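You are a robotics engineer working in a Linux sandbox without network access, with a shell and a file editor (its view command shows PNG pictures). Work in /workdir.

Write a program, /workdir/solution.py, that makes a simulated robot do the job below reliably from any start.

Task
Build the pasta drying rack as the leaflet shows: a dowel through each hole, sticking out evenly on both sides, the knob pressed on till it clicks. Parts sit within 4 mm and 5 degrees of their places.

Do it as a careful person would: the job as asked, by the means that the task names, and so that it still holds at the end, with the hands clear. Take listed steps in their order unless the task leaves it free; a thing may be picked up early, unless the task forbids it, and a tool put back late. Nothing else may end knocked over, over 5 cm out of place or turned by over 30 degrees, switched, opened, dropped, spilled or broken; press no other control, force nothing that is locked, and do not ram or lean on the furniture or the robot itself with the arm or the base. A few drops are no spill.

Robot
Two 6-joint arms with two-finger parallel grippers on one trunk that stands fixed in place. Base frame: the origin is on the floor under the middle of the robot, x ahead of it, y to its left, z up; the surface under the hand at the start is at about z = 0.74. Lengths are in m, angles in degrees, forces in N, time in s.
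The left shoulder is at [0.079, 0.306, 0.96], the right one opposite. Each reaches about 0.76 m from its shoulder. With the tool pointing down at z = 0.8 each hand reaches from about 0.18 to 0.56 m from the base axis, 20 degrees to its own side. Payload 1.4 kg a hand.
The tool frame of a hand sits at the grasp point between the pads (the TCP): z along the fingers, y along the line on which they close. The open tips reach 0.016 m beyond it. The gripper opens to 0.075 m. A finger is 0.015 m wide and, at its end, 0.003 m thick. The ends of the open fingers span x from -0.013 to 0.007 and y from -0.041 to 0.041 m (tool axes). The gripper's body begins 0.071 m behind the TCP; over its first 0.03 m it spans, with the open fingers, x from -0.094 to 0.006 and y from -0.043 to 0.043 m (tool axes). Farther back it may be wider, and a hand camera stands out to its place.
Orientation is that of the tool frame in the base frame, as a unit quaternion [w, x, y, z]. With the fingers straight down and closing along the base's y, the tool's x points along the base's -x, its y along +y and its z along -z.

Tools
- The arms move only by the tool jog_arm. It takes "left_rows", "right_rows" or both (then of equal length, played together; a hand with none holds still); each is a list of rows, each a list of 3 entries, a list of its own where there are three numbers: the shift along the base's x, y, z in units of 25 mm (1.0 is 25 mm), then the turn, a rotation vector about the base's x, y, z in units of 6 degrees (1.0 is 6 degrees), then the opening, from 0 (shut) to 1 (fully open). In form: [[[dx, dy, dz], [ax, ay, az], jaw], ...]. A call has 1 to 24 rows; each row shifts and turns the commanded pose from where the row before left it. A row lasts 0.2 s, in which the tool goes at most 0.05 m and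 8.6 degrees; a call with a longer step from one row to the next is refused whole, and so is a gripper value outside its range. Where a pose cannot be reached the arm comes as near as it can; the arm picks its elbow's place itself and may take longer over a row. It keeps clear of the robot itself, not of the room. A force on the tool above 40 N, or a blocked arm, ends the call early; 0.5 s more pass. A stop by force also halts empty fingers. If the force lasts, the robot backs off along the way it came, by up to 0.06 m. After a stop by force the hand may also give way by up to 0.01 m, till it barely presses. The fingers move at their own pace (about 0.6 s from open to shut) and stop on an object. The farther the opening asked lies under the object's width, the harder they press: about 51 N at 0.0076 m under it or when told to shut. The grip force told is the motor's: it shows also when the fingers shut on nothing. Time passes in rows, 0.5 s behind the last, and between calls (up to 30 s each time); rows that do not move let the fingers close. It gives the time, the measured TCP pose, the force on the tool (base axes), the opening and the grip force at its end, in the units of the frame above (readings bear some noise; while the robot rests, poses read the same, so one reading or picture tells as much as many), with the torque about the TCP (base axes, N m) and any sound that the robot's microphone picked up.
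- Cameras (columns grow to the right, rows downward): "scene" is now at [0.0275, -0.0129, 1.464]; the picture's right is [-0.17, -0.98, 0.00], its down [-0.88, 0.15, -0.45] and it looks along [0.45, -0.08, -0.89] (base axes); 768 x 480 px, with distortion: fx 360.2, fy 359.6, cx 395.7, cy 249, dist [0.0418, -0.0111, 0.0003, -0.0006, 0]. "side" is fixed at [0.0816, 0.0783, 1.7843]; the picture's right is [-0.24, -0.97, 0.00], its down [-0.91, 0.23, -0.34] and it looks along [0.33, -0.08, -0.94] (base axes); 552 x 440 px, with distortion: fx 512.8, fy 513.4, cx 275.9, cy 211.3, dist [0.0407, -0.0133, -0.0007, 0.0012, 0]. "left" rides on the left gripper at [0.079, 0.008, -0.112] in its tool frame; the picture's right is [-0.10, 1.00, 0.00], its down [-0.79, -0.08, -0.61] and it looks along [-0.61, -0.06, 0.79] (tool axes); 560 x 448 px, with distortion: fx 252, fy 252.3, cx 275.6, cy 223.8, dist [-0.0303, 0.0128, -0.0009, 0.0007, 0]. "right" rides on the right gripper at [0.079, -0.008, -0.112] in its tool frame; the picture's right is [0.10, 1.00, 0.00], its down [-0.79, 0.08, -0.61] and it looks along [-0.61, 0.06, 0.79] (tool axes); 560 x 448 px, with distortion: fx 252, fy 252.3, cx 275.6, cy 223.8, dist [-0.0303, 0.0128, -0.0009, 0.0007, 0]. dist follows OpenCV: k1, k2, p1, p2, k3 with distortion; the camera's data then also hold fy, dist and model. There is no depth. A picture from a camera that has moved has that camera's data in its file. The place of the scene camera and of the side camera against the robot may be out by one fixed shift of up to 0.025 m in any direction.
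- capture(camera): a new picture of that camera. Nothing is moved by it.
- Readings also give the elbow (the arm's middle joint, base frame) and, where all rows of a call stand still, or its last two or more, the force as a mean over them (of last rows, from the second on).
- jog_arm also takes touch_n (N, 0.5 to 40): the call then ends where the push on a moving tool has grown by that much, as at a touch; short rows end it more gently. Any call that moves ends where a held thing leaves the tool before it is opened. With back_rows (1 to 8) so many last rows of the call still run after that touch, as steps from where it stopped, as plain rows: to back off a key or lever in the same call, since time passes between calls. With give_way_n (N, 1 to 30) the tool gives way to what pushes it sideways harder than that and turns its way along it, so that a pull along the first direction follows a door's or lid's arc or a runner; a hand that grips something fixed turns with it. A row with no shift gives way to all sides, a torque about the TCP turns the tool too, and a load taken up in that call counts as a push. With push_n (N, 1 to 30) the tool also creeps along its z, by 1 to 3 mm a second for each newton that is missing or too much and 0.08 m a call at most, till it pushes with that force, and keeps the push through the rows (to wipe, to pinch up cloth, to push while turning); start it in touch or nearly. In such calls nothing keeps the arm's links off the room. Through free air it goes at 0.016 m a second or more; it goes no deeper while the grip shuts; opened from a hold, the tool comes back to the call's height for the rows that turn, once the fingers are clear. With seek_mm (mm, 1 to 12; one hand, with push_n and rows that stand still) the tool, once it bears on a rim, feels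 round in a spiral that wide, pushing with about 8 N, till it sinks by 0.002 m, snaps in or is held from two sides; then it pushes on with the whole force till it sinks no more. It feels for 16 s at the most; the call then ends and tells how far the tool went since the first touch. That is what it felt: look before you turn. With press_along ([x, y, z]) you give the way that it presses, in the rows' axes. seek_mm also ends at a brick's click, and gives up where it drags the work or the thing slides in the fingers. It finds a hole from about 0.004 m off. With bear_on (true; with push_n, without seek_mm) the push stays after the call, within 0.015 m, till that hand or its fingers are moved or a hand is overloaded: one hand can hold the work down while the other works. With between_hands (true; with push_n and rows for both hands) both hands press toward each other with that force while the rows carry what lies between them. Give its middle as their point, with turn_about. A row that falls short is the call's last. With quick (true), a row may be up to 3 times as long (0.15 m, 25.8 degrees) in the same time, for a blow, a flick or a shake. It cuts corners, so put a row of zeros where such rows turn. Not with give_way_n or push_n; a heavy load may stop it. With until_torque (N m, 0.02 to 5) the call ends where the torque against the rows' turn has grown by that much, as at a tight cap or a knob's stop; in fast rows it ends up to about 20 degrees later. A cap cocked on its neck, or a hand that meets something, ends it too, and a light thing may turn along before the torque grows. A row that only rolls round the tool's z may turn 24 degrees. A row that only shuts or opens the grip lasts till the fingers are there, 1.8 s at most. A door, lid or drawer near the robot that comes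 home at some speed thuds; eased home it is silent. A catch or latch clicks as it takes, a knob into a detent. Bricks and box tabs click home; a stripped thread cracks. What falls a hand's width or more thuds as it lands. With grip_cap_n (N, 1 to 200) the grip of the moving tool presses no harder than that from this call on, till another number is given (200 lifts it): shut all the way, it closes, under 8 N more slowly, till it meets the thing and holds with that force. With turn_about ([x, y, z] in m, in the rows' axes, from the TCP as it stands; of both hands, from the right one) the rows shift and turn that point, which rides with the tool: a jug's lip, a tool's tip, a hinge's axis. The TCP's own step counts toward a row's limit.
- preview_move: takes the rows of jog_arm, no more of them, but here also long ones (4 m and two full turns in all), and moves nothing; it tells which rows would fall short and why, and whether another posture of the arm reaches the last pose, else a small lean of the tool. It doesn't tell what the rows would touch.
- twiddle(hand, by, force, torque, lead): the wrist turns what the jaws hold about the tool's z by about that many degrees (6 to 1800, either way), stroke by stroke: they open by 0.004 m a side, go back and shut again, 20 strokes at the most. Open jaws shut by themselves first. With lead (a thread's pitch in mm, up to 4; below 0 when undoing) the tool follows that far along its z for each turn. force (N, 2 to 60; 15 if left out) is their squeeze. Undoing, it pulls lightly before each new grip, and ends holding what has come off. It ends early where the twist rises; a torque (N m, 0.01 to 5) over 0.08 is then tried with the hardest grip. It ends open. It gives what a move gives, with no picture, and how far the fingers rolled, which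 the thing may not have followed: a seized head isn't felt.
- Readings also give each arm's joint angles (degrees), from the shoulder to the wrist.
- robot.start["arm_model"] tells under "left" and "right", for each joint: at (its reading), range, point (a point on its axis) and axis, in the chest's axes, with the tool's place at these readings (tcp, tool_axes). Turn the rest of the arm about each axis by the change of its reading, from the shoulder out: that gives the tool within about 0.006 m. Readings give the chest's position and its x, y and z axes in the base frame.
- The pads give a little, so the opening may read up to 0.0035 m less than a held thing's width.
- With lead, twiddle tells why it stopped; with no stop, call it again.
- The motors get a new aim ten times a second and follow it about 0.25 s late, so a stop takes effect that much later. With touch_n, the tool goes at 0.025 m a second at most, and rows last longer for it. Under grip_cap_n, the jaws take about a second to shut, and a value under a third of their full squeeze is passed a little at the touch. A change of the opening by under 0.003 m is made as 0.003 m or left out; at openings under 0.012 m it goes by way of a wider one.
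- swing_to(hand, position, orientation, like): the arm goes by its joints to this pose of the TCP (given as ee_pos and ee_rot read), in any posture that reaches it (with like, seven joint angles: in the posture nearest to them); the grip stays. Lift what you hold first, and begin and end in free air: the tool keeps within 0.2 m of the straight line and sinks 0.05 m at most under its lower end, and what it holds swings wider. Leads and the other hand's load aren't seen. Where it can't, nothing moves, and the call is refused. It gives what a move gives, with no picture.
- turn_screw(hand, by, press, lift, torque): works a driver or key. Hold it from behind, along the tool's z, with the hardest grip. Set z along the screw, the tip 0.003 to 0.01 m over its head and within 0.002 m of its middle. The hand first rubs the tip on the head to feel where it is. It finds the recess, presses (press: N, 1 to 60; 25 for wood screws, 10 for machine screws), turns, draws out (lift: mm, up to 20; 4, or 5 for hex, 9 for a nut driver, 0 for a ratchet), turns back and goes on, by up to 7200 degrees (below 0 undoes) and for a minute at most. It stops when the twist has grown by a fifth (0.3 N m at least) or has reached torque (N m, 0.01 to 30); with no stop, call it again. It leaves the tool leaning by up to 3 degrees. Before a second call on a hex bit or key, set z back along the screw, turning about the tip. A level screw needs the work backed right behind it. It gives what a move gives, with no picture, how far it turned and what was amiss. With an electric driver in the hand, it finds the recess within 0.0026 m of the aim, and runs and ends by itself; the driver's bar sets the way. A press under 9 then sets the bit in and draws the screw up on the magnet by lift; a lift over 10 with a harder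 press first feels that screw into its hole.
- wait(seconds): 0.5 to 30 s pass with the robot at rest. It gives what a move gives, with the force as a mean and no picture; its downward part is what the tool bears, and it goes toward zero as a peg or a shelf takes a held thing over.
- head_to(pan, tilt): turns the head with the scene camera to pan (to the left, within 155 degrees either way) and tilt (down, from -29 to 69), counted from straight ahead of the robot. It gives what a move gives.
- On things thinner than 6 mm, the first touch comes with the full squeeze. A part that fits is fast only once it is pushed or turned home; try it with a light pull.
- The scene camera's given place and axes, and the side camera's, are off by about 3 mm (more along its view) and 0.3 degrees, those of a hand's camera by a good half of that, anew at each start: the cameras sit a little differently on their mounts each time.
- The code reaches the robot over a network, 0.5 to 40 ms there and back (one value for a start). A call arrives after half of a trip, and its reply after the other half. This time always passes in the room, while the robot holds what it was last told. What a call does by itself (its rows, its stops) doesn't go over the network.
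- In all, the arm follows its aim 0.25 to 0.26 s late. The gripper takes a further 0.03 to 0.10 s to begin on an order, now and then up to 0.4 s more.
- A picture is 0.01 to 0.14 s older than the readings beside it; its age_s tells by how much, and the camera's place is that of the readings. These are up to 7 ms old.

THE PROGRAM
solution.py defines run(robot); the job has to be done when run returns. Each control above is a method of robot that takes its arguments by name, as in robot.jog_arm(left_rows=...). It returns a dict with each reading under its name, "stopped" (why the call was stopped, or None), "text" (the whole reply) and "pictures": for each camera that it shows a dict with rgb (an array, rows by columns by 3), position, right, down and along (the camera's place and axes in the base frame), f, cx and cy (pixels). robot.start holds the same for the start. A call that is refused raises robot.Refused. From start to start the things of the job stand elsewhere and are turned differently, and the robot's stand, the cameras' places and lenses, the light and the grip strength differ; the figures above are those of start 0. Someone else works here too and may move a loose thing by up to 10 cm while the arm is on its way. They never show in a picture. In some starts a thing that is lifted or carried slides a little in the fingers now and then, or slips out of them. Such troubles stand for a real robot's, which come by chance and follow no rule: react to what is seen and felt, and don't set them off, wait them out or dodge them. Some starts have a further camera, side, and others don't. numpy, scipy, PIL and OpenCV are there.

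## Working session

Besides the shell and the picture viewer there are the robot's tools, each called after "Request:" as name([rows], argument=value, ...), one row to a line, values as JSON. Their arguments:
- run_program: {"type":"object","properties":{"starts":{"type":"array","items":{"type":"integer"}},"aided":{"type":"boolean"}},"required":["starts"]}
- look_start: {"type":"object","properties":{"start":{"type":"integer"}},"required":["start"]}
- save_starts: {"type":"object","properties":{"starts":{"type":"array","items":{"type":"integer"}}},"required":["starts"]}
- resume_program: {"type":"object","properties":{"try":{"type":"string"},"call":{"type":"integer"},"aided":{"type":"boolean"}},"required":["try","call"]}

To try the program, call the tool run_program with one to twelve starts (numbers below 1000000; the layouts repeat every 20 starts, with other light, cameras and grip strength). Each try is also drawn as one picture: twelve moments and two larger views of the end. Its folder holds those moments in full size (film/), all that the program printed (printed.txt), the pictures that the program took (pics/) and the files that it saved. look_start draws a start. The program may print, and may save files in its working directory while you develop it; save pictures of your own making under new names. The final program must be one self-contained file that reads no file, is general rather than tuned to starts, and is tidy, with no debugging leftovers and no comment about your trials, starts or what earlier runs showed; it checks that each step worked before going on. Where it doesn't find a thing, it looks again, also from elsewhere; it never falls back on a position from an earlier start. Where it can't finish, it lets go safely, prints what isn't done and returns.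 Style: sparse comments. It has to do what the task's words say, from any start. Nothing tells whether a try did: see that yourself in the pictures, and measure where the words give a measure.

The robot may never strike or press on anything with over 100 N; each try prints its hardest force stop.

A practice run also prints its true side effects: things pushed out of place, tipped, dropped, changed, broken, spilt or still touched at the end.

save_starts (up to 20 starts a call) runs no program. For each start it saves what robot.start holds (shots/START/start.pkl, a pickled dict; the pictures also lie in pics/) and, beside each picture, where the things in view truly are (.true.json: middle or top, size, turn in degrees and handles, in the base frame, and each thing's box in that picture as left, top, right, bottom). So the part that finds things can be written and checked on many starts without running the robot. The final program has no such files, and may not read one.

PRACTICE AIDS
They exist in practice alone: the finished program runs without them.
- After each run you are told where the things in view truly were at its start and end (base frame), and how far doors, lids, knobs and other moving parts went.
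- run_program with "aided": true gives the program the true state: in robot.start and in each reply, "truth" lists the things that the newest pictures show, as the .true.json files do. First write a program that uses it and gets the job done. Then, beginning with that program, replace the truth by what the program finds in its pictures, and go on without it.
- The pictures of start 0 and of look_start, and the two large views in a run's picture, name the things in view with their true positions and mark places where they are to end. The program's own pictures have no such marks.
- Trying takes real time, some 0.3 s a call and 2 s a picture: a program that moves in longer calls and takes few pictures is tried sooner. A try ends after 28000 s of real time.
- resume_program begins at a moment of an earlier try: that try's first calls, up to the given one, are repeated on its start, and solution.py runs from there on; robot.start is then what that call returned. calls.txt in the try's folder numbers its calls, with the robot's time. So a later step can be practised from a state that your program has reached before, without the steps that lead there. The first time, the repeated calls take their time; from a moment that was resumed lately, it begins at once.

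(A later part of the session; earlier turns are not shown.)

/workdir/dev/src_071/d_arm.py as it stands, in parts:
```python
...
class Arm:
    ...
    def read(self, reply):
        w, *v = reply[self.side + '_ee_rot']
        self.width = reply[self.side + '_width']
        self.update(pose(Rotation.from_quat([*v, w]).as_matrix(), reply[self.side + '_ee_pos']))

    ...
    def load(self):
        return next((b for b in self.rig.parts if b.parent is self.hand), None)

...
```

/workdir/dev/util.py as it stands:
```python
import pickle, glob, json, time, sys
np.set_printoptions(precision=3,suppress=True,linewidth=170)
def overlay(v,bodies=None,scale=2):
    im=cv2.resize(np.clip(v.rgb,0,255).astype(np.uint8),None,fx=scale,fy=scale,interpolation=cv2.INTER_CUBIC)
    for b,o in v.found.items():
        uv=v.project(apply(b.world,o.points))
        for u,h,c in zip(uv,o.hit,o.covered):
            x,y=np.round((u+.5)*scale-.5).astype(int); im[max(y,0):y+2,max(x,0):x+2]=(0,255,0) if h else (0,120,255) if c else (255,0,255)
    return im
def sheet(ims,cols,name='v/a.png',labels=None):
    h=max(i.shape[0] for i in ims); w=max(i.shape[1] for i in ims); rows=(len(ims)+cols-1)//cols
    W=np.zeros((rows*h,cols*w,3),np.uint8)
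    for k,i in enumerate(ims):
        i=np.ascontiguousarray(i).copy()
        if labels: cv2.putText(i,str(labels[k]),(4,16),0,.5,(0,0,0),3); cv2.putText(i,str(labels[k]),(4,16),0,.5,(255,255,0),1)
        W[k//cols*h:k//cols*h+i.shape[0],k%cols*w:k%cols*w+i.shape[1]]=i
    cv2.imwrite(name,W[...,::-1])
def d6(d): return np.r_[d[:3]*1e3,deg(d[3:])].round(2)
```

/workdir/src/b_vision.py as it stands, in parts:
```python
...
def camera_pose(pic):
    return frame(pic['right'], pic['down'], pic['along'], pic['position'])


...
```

```bash
cd /workdir
grep -n wait runs/074_start63/calls.txt; sed -n 880,1130p runs/074_start63/calls.txt | awk '{printf "%s:%s:%s ", $1,int($2),substr($4,1,1)}' | fold -w 220; echo; ls runs/074_start63/pics/*.png | wc -l; ls runs/074_start63/pics/*.png | tail -150 | xargs -n1 basename | tr '\n' ' '; sed -n 288,340p src/f_job.py
```

```text
6:6 10.5 s wait
684:684 848.8 s wait
710:710 888.4 s wait
1013:1013 1253.6 s wait
1106:1106 1343.8 s wait
1197:1197 1422.8 s wait
1290:1290 1503.8 s wait
1419:1419 1636.9 s wait
880:1129:p 881:1134:j 882:1134:p 883:1138:j 884:1138:c 885:1139:p 886:1141:j 887:1141:c 888:1141:p 889:1145:j 890:1145:p 891:1150:j 892:1150:c 893:1152:j 894:1152:c 895:1154:j 896:1154:j 897:1155:j 898:1156:j 899:1158:j 
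900:1159:j 901:1160:j 902:1160:c 903:1160:c 904:1161:p 905:1166:j 906:1166:c 907:1166:c 908:1167:p 909:1172:j 910:1173:j 911:1173:c 912:1173:c 913:1174:j 914:1174:c 915:1174:c 916:1176:j 917:1176:c 918:1176:c 919:1176:p 
920:1181:j 921:1181:c 922:1181:c 923:1182:j 924:1182:c 925:1183:c 926:1184:j 927:1184:c 928:1184:c 929:1185:j 930:1185:c 931:1185:c 932:1187:j 933:1187:c 934:1187:c 935:1191:j 936:1193:j 937:1193:c 938:1193:c 939:1194:j 
940:1194:c 941:1195:c 942:1195:p 943:1197:j 944:1197:c 945:1197:c 946:1198:j 947:1198:c 948:1198:c 949:1198:p 950:1204:j 951:1204:c 952:1204:c 953:1205:j 954:1205:c 955:1206:c 956:1207:j 957:1207:c 958:1207:c 959:1208:j 
960:1208:c 961:1209:c 962:1210:j 963:1210:c 964:1210:c 965:1211:j 966:1211:c 967:1211:c 968:1213:j 969:1213:c 970:1213:c 971:1214:j 972:1214:c 973:1214:c 974:1219:j 975:1220:j 976:1220:c 977:1220:c 978:1222:j 979:1222:c 
980:1222:c 981:1222:p 982:1228:j 983:1229:j 984:1229:c 985:1229:c 986:1231:j 987:1231:c 988:1231:c 989:1232:j 990:1232:c 991:1233:c 992:1233:p 993:1237:j 994:1237:c 995:1237:c 996:1239:j 997:1239:c 998:1239:c 999:1241:j 
1000:1241:c 1001:1241:c 1002:1242:j 1003:1242:c 1004:1242:c 1005:1243:j 1006:1243:c 1007:1243:c 1008:1248:j 1009:1250:j 1010:1250:c 1011:1250:c 1012:1251:j 1013:1253:w 1014:1253:p 1015:1258:j 1016:1258:c 1017:1258:p 1018
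:1259:j 1019:1259:c 1020:1259:c 1021:1260:p 1022:1265:j 1023:1266:j 1024:1266:c 1025:1266:c 1026:1268:j 1027:1268:c 1028:1268:c 1029:1269:j 1030:1269:c 1031:1269:c 1032:1270:p 1033:1275:j 1034:1276:j 1035:1276:c 1036:127
6:c 1037:1278:j 1038:1278:c 1039:1278:c 1040:1283:j 1041:1284:j 1042:1284:c 1043:1284:c 1044:1286:j 1045:1286:c 1046:1286:c 1047:1286:p 1048:1290:j 1049:1290:c 1050:1290:c 1051:1291:j 1052:1291:c 1053:1291:c 1054:1293:j 
1055:1293:c 1056:1293:c 1057:1293:p 1058:1299:j 1059:1302:j 1060:1302:c 1061:1302:c 1062:1304:j 1063:1304:c 1064:1304:c 1065:1306:j 1066:1306:c 1067:1306:c 1068:1310:j 1069:1312:j 1070:1312:c 1071:1312:c 1072:1313:j 1073
:1313:c 1074:1313:c 1075:1314:p 1076:1319:j 1077:1319:c 1078:1319:c 1079:1321:j 1080:1321:c 1081:1321:c 1082:1322:j 1083:1322:c 1084:1322:c 1085:1323:p 1086:1327:j 1087:1327:c 1088:1327:c 1089:1329:j 1090:1329:c 1091:132
9:c 1092:1330:j 1093:1330:c 1094:1330:c 1095:1332:j 1096:1332:c 1097:1332:c 1098:1333:j 1099:1333:c 1100:1333:c 1101:1338:j 1102:1340:j 1103:1340:c 1104:1340:c 1105:1341:j 1106:1343:w 1107:1343:p 1108:1348:j 1109:1348:c 
1110:1348:p 1111:1349:j 1112:1349:c 1113:1349:c 1114:1350:p 1115:1354:j 1116:1354:c 1117:1354:c 1118:1355:j 1119:1355:c 1120:1355:c 1121:1357:j 1122:1357:c 1123:1357:c 1124:1357:p 1125:1362:j 1126:1364:j 1127:1364:c 1128
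:1364:c 1129:1366:j 1130:1366:c 
591
552_right.png 554_right.png 556_right.png 560_right.png 562_right.png 564_right.png 566_right.png 569_right.png 572_right.png 575_right.png 577_right.png 579_right.png 581_right.png 583_right.png 585_right.png 587_right.png 591_right.png 592_scene.png 597_left.png 600_left.png 603_left.png 606_left.png 612_right.png 615_right.png 617_right.png 621_right.png 622_scene.png 628_right.png 630_right.png 638_right.png 639_scene.png 642_right.png 643_scene.png 647_left.png 649_left.png 652_left.png 654_left.png 656_left.png 658_left.png 661_left.png 664_left.png 666_left.png 668_left.png 670_left.png 672_left.png 674_left.png 676_left.png 679_left.png 683_left.png 684_scene.png 690_right.png 693_right.png 698_left.png 701_left.png 707_right.png 710_right.png 716_left.png 719_left.png 723_scene.png 726_left.png 729_left.png 734_right.png 737_right.png 742_left.png 745_left.png 749_scene.png 752_left.png 755_left.png 760_right.png 763_right.png 768_left.png 771_left.png 776_right.png 779_right.png 788_left.png 791_left.png 793_left.png 797_left.png 798_scene.png 804_right.png 807_right.png 810_right.png 813_right.png 821_left.png 824_left.png 828_left.png 829_scene.png 835_right.png 841_left.png 844_left.png 846_left.png 851_right.png 854_right.png 858_right.png 859_scene.png 864_left.png 867_left.png 872_right.png 875_right.png 880_left.png 883_left.png 886_left.png 888_left.png 895_right.png 900_right.png 901_scene.png 908_left.png 911_left.png 914_left.png 917_left.png 922_right.png 925_right.png 930_left.png 932_left.png 940_left.png 941_scene.png 944_left.png 945_scene.png 949_right.png 950_left.png 952_right.png 953_left.png 955_right.png 956_left.png 959_right.png 960_left.png 962_right.png 963_left.png 965_right.png 966_left.png 968_right.png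 969_left.png 971_right.png 972_left.png 975_right.png 976_left.png 978_left.png 979_scene.png 982_right.png 983_left.png 985_right.png 986_left.png 989_right.png 990_left.png 992_right.png 993_left.png 995_right.png 996_left.png 998_right.png 999_left.png             for _ in range(7):
                arm.shift(miss(0.0025), 0.004)
                self.confirm(cameras, bodies)
                if norm(mouth_as_seen() - start) > 0.0025:
                    return False
                if norm(np.cross(miss(0.0025), way)) < 0.0008 and norm(miss(0.0025)) < 0.002:
                    break
            return True

        def stroke():
            poses = goal(np.linspace(-how.depth, STANDOFF, 5)) @ inv(body.T)
            return np.concatenate([poses, poses[:1] @ shift(-0.04 * Z)])

        def line_up():
            """Set the body straight before the mouth; False if it turned in the fingers meanwhile."""
            self.unsettle(body)
            self.jostle()
            self.observe([self.picture(arm), self.picture()], bodies, [body])
            self.unsettle(body, 0.7)
            for _ in self.watch(arm, apply(goal(0), how.tip) + np.array([way * a + Z * b for a, b in sights]), way, stroke()):
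                self.confirm(cameras, bodies, [body])
                for _ in range(2):
                    if arm.comfort(stroke()[None], arm.obstacles(), how.opening)[0] < -4:
                        raise Trouble(f'the {how.name} sits askew in the {arm.side} hand')
                    if norm(gap(goal(0), body.world)[3:]) > rad(0.7) or norm(miss(0.01)) > 0.004:
                        held = body.T
                        arm.line(goal(0.01) @ inv(held))
                        self.slacken(body, 0.2, 0.15)
                        self.confirm(cameras, bodies, [body])
                        if norm(gap(body.T, held)[3:]) > rad(3):
                            return False
            return True

        def stir_in():
            t, side = np.arange(1, 21)[:, None], unit(np.cross(way, X + Z))
            stir = np.cos(1.25 * t) * side + np.sin(1.25 * t) * np.cross(way, side)
            arm.play(shift(0.00045 * t * way + 0.0005 * np.minimum(np.minimum(t, 20 - t), 3) * stir) @ arm.aim, 0)
            arm.shift(min(0.011, how.depth / 2) * way, 0.002)
            self.jostle()
            self.slacken(body, 0.2, 0.2)
            self.confirm(cameras, bodies)
            return -miss(0) @ way > min(0.008, how.depth / 2)

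        arm.other.park()
        arm.go(goal(STANDOFF) @ inv(body.T))
        self.mind_foot(arm, body)
        for _ in range(3):
            way, start, entered = goal(0)[:3, :3] @ how.way, arm.T, False
            try:
                entered = line_up() and approach() and stir_in()
            finally:
                if arm.load and not entered:
                    retreat = arm.twist if body.shape is DOWEL else arm.shift
```

View /workdir/runs/074_start63/film.png

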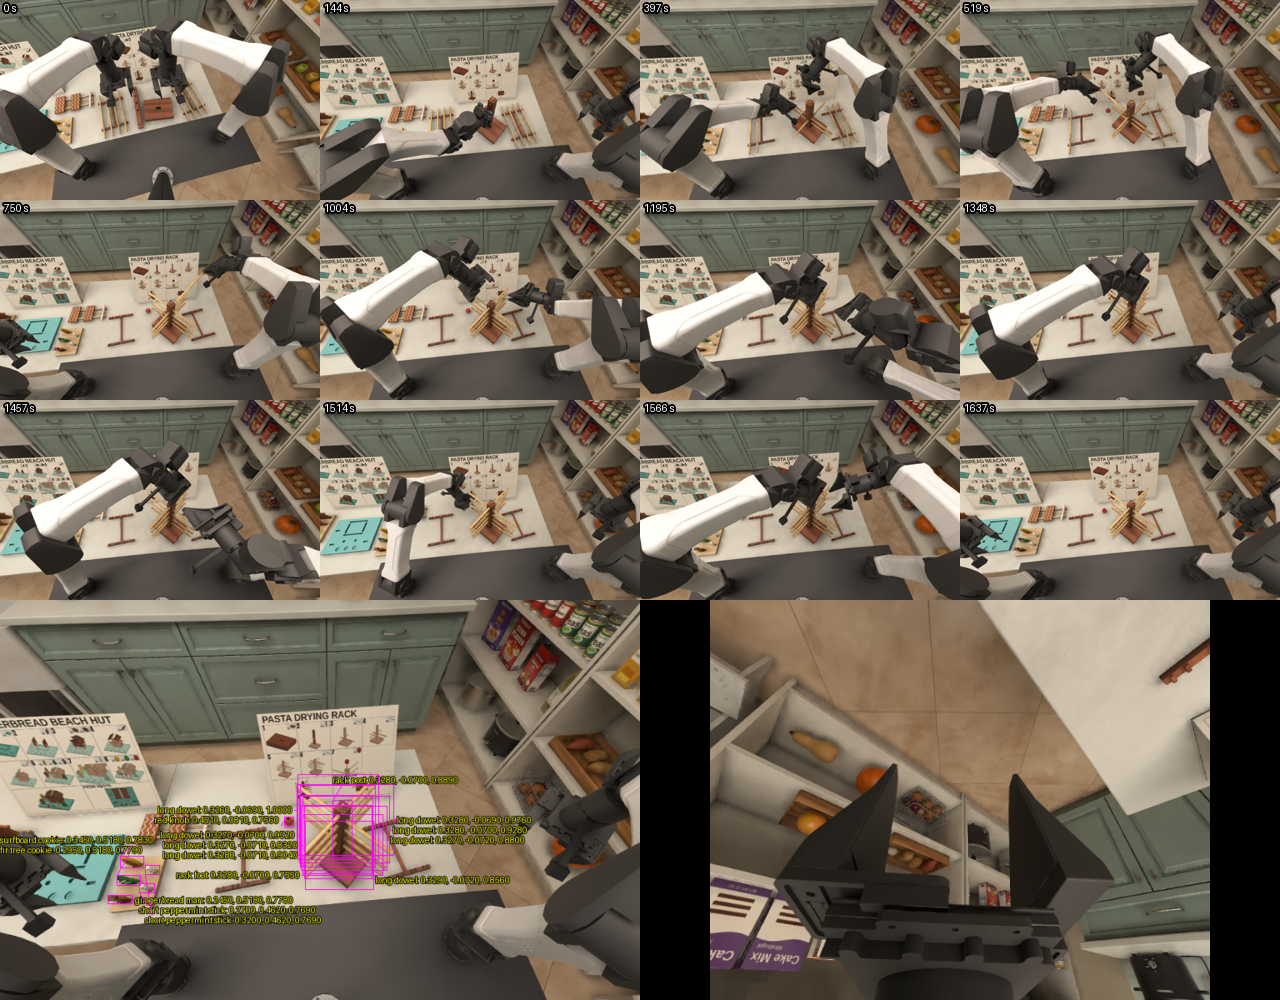

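```bash
cd /workdir && python - <<'E'
import cv2,glob,numpy as np
exec(open('dev/util.py').read())
d='runs/074_start63/pics/'
al=sorted([f.split('/')[-1] for f in glob.glob(d+'*.png')],key=lambda s:int(s.split('_')[0]))
print(len(al), al[-5:])
fs=['930_left.png','932_left.png','940_left.png','949_right.png','952_right.png','959_right.png','962_right.png','965_right.png','968_right.png','971_right.png','975_right.png','976_left.png']
ims=[cv2.imread(d+f)[...,::-1] for f in fs]
sheet(ims,4,'v/a.png',fs)
E
```

```text
591 ['1438_right.png', '1439_left.png', '1444_left.png', '1445_scene.png', '1450_left.png']
```

View /workdir/v/a.png

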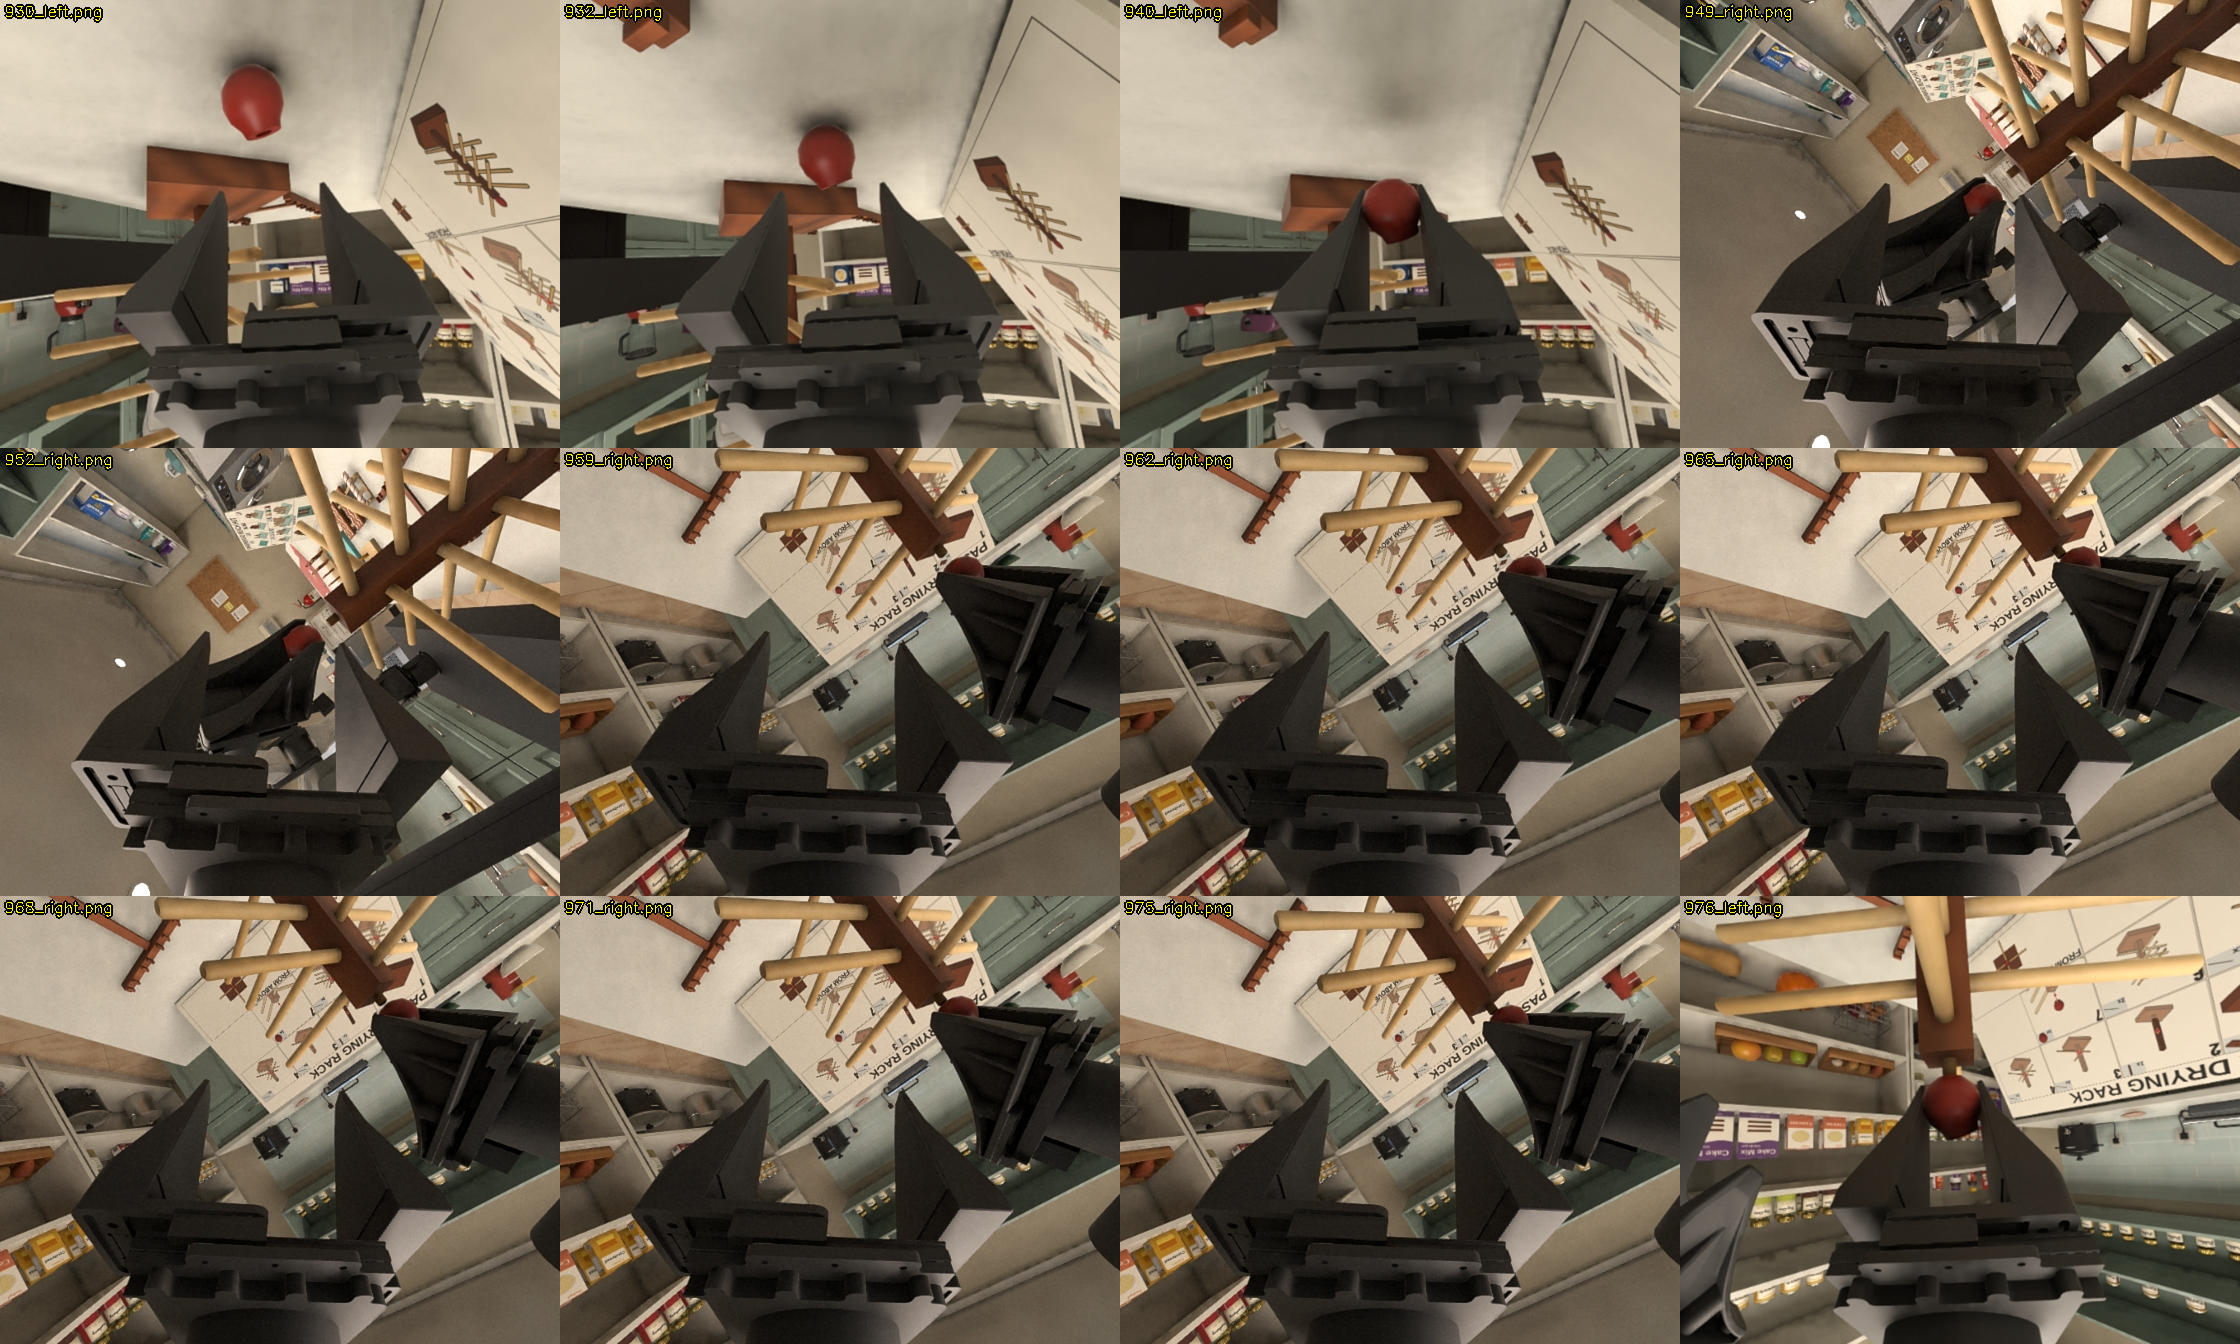

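```bash
cd /workdir && python - <<'E'
import cv2,glob,json,numpy as np
exec(open('dev/util.py').read())
d='runs/074_start63/pics/'
al=sorted([f.split('/')[-1] for f in glob.glob(d+'*.png')],key=lambda s:int(s.split('_')[0]))
def proj(f,P):
    j=json.load(open(d+f.replace('.png','.json')))
    R=np.array([j['right'],j['down'],j['along']]); c=R@(np.array(P)-j['position'])
    return (c[0]/c[2]*j['f']+j['cx'],c[1]/c[2]*j['f']+j['cy'],c[2])
out=[]
for f in al:
    if int(f.split('_')[0])>935: break
    for tag,P in (('A',[0.459,-0.068,0.756]),('B',[0.451,0.081,0.756])):
        try: u,v,z=proj(f,P)
        except Exception as e: print(f,e); break
        if 0.05<z<0.26 and 20<u<540 and 20<v<300: out.append((f,tag,round(z,2)))
print(out)
print(json.load(open(d+al[5].replace('.png','.json'))))
E
ls runs/074_start63/film; sed -n 1,200p runs/074_start63/calls.txt | awk '{printf "%s:%s:%s ", $1,int($2),substr($4,1,1)}' | fold -w 220
```

```text
[('017_left.png', 'B', np.float64(0.26)), ('033_right.png', 'B', np.float64(0.25)), ('055_right.png', 'A', np.float64(0.18)), ('058_right.png', 'A', np.float64(0.16)), ('058_right.png', 'B', np.float64(0.26)), ('067_right.png', 'A', np.float64(0.18)), ('071_right.png', 'A', np.float64(0.24)), ('078_right.png', 'A', np.float64(0.24)), ('084_left.png', 'A', np.float64(0.24)), ('084_left.png', 'B', np.float64(0.22)), ('086_left.png', 'A', np.float64(0.24)), ('086_left.png', 'B', np.float64(0.22)), ('090_left.png', 'A', np.float64(0.22)), ('090_left.png', 'B', np.float64(0.2)), ('099_left.png', 'A', np.float64(0.24)), ('099_left.png', 'B', np.float64(0.23)), ('115_right.png', 'A', np.float64(0.16)), ('117_right.png', 'A', np.float64(0.16)), ('119_right.png', 'A', np.float64(0.16)), ('121_right.png', 'A', np.float64(0.16)), ('123_right.png',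 'A', np.float64(0.16)), ('127_right.png', 'A', np.float64(0.16)), ('129_right.png', 'A', np.float64(0.16)), ('134_right.png', 'A', np.float64(0.16)), ('142_left.png', 'A', np.float64(0.16)), ('145_left.png', 'A', np.float64(0.15)), ('150_left.png', 'A', np.float64(0.13)), ('154_left.png', 'A', np.float64(0.15)), ('154_left.png', 'B', np.float64(0.17)), ('161_left.png', 'A', np.float64(0.14)), ('161_left.png', 'B', np.float64(0.16)), ('164_left.png', 'B', np.float64(0.18)), ('167_left.png', 'B', np.float64(0.17)), ('172_left.png', 'B', np.float64(0.17)), ('186_right.png', 'A', np.float64(0.19)), ('188_right.png', 'A', np.float64(0.19)), ('190_right.png', 'A', np.float64(0.19)), ('192_right.png', 'A', np.float64(0.19)), ('194_right.png', 'A', np.float64(0.19)), ('196_right.png', 'A', np.float64(0.19)), ('200_right.png', 'A', np.float64(0.19)), ('203_right.png', 'A', np.float64(0.19)), ('205_right.png', 'A', np.float64(0.19)), ('207_right.png', 'A', np.float64(0.19)), ('209_right.png', 'A', np.float64(0.19)), ('211_right.png', 'A', np.float64(0.19)), ('214_right.png', 'A', np.float64(0.19)), ('216_right.png', 'A', np.float64(0.19)), ('220_right.png', 'A', np.float64(0.19)), ('226_right.png', 'A', np.float64(0.22)), ('226_right.png', 'B', np.float64(0.24)), ('229_right.png', 'A', np.float64(0.2)), ('229_right.png', 'B', np.float64(0.22)), ('236_right.png', 'A', np.float64(0.2)), ('236_right.png', 'B', np.float64(0.23)), ('284_left.png', 'B', np.float64(0.18)), ('286_left.png', 'B', np.float64(0.17)), ('293_left.png', 'B', np.float64(0.17)), ('343_right.png', 'A', np.float64(0.23)), ('346_right.png', 'A', np.float64(0.21)), ('352_right.png', 'A', np.float64(0.2)), ('405_left.png', 'B', np.float64(0.18)), ('407_left.png', 'B', np.float64(0.17)), ('415_left.png', 'B', np.float64(0.18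)), ('471_right.png', 'A', np.float64(0.22)), ('473_right.png', 'A', np.float64(0.2)), ('478_right.png', 'A', np.float64(0.19)), ('628_right.png', 'A', np.float64(0.23)), ('630_right.png', 'A', np.float64(0.21)), ('930_left.png', 'A', np.float64(0.26)), ('930_left.png', 'B', np.float64(0.12)), ('932_left.png', 'B', np.float64(0.13))]
{'position': [0.2917, -0.023, 1.0681], 'right': [-0.8302, 0.5571, 0.0173], 'down': [0.4846, 0.7062, 0.5163], 'along': [0.2754, 0.437, -0.8563], 'f': 252.0, 'cx': 275.6, 'cy': 223.8, 'fy': 252.3, 'dist': [-0.0303, 0.0128, -0.0009, 0.0007, 0], 'model': 'radial', 'age_s': 0.042}
00_0s.png
01_144s.png
02_397s.png
03_519s.png
04_750s.png
05_1004s.png
06_1195s.png
07_1348s.png
08_1457s.png
09_1514s.png
10_1566s.png
11_1637s.png
1:0:p 2:4:j 3:4:p 4:8:j 5:9:h 6:10:w 7:10:c 8:27:p 9:32:j 10:32:c 11:32:p 12:38:j 13:40:j 14:40:c 15:41:p 16:46:j 17:46:c 18:47:p 19:51:j 20:51:c 21:52:p 22:57:j 23:59:j 24:59:p 25:63:j 26:63:c 27:64:p 28:69:j 29:71:j 30
:71:c 31:72:p 32:74:j 33:75:c 34:75:p 35:81:j 36:82:j 37:82:c 38:83:p 39:87:j 40:87:c 41:93:p 42:98:j 43:98:c 44:100:j 45:100:c 46:101:j 47:102:j 48:103:j 49:104:j 50:105:j 51:106:j 52:108:j 53:108:c 54:108:c 55:108:p 56
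:111:j 57:111:c 58:111:c 59:112:j 60:114:j 61:115:j 62:117:j 63:117:c 64:117:p 65:122:j 66:122:p 67:127:j 68:127:c 69:127:c 70:127:c 71:128:j 72:129:j 73:130:j 74:130:c 75:132:j 76:133:j 77:134:j 78:135:j 79:136:j 80:137
:j 81:139:j 82:139:c 83:139:c 84:139:p 85:144:j 86:144:c 87:144:c 88:144:c 89:144:c 90:145:p 91:148:j 92:148:c 93:150:j 94:150:c 95:150:p 96:154:j 97:154:c 98:156:j 99:156:c 100:157:j 101:157:c 102:158:j 103:158:c 104:15
9:j 105:159:c 106:164:j 107:166:j 108:166:c 109:168:j 110:168:c 111:169:j 112:171:j 113:173:j 114:173:c 115:174:p 116:180:j 117:181:j 118:182:p 119:187:j 120:188:j 121:188:c 122:190:j 123:190:j 124:191:c 125:192:j 126:19
4:j 127:195:j 128:196:j 129:196:c 130:196:c 131:197:p 132:199:j 133:199:c 134:200:c 135:201:j 136:202:j 137:204:j 138:205:j 139:206:j 140:207:c 141:207:p 142:209:j 143:209:c 144:211:j 145:211:c 146:212:j 147:214:j 148:21
5:j 149:216:j 150:216:c 151:216:c 152:217:p 153:220:j 154:220:c 155:221:c 156:221:p 157:226:j 158:226:c 159:227:j 160:227:c 161:227:p 162:232:j 163:232:c 164:234:j 165:234:c 166:235:j 167:235:c 168:237:j 169:237:c 170:23
8:j 171:238:c 172:239:j 173:239:c 174:244:j 175:246:j 176:246:c 177:247:j 178:249:j 179:249:c 180:251:j 181:251:c 182:253:j 183:253:c 184:255:j 185:256:c 186:258:j 187:258:c 188:260:j 189:260:c 190:262:j 191:262:c 192:26
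4:j 193:265:j 194:267:j 195:267:c 196:267:c 197:267:p 198:272:j 199:272:p 200:276:j 
```

```bash
cd /workdir && python - <<'E'
import cv2,glob,json,numpy as np
exec(open('dev/util.py').read())
d='runs/074_start63/pics/'
fs=['055_right.png','067_right.png','071_right.png','129_right.png','142_left.png','145_left.png','150_left.png','154_left.png','161_left.png','164_left.png','167_left.png','172_left.png']
ims=[cv2.imread(d+f)[...,::-1] for f in fs]
sheet(ims,4,'v/a.png',fs)
E
```

```text
(no output)
```

View /workdir/v/a.png

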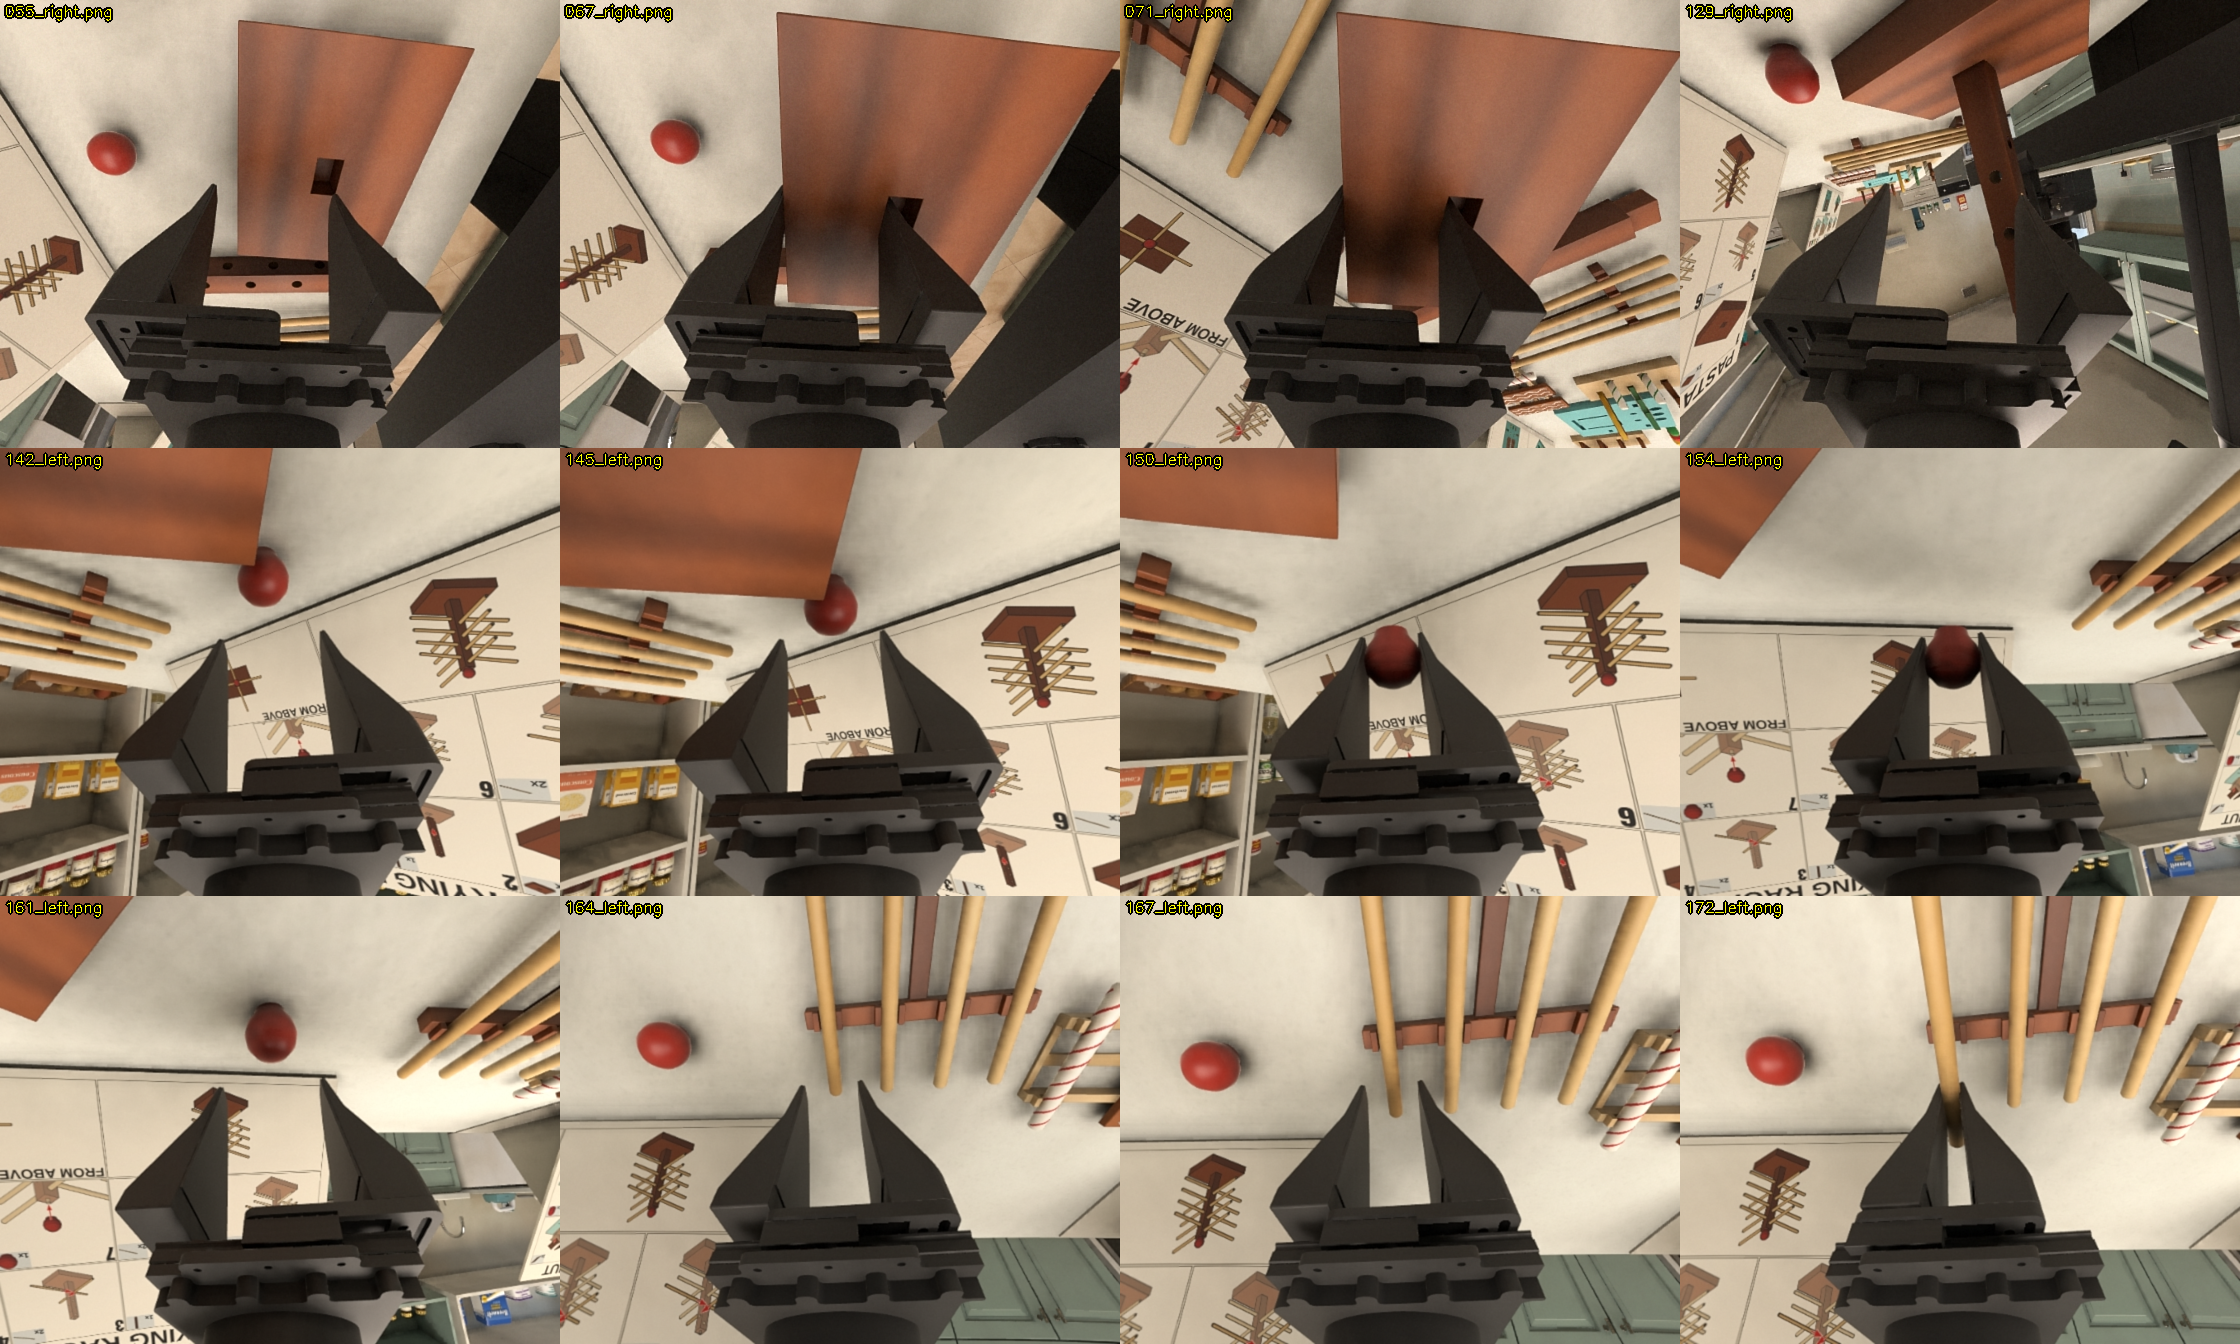

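```bash
cd /workdir && python - <<'E'
import cv2,glob,json,numpy as np
exec(open('dev/util.py').read())
d='runs/074_start63/pics/'
al=sorted([f.split('/')[-1] for f in glob.glob(d+'*.png')],key=lambda s:int(s.split('_')[0]))
def proj(f,P):
    j=json.load(open(d+f.replace('.png','.json')))
    R=np.array([j['right'],j['down'],j['along']]); c=R@(np.array(P)-j['position'])
    return (c[0]/c[2]*j['f']+j['cx'],c[1]/c[2]*j['f']+j['cy'],c[2],j['f'])
ims=[];lab=[];last=None
for f in al:
    n=int(f.split('_')[0])
    if n<160 or n>935: continue
    u,v,z,fo=proj(f,[0.451,0.081,0.756])
    im=cv2.imread(d+f)[...,::-1]
    if z>0.05 and 15<u<im.shape[1]-15 and 15<v<(300 if 'scene' not in f else 460):
        if last and abs(u-last[0])+abs(v-last[1])<6 and 'scene' not in f: continue
        last=(u,v)
        r=int(0.07*fo/z)
        c=cv2.getRectSubPix(np.ascontiguousarray(im),(2*r,2*r),(u,v))
        ims.append(cv2.resize(c,(170,170),interpolation=cv2.INTER_CUBIC)); lab.append(f[:-4])
print(len(ims))
sheet(ims,12,'v/a.png',lab)
E
```

```text
87
```

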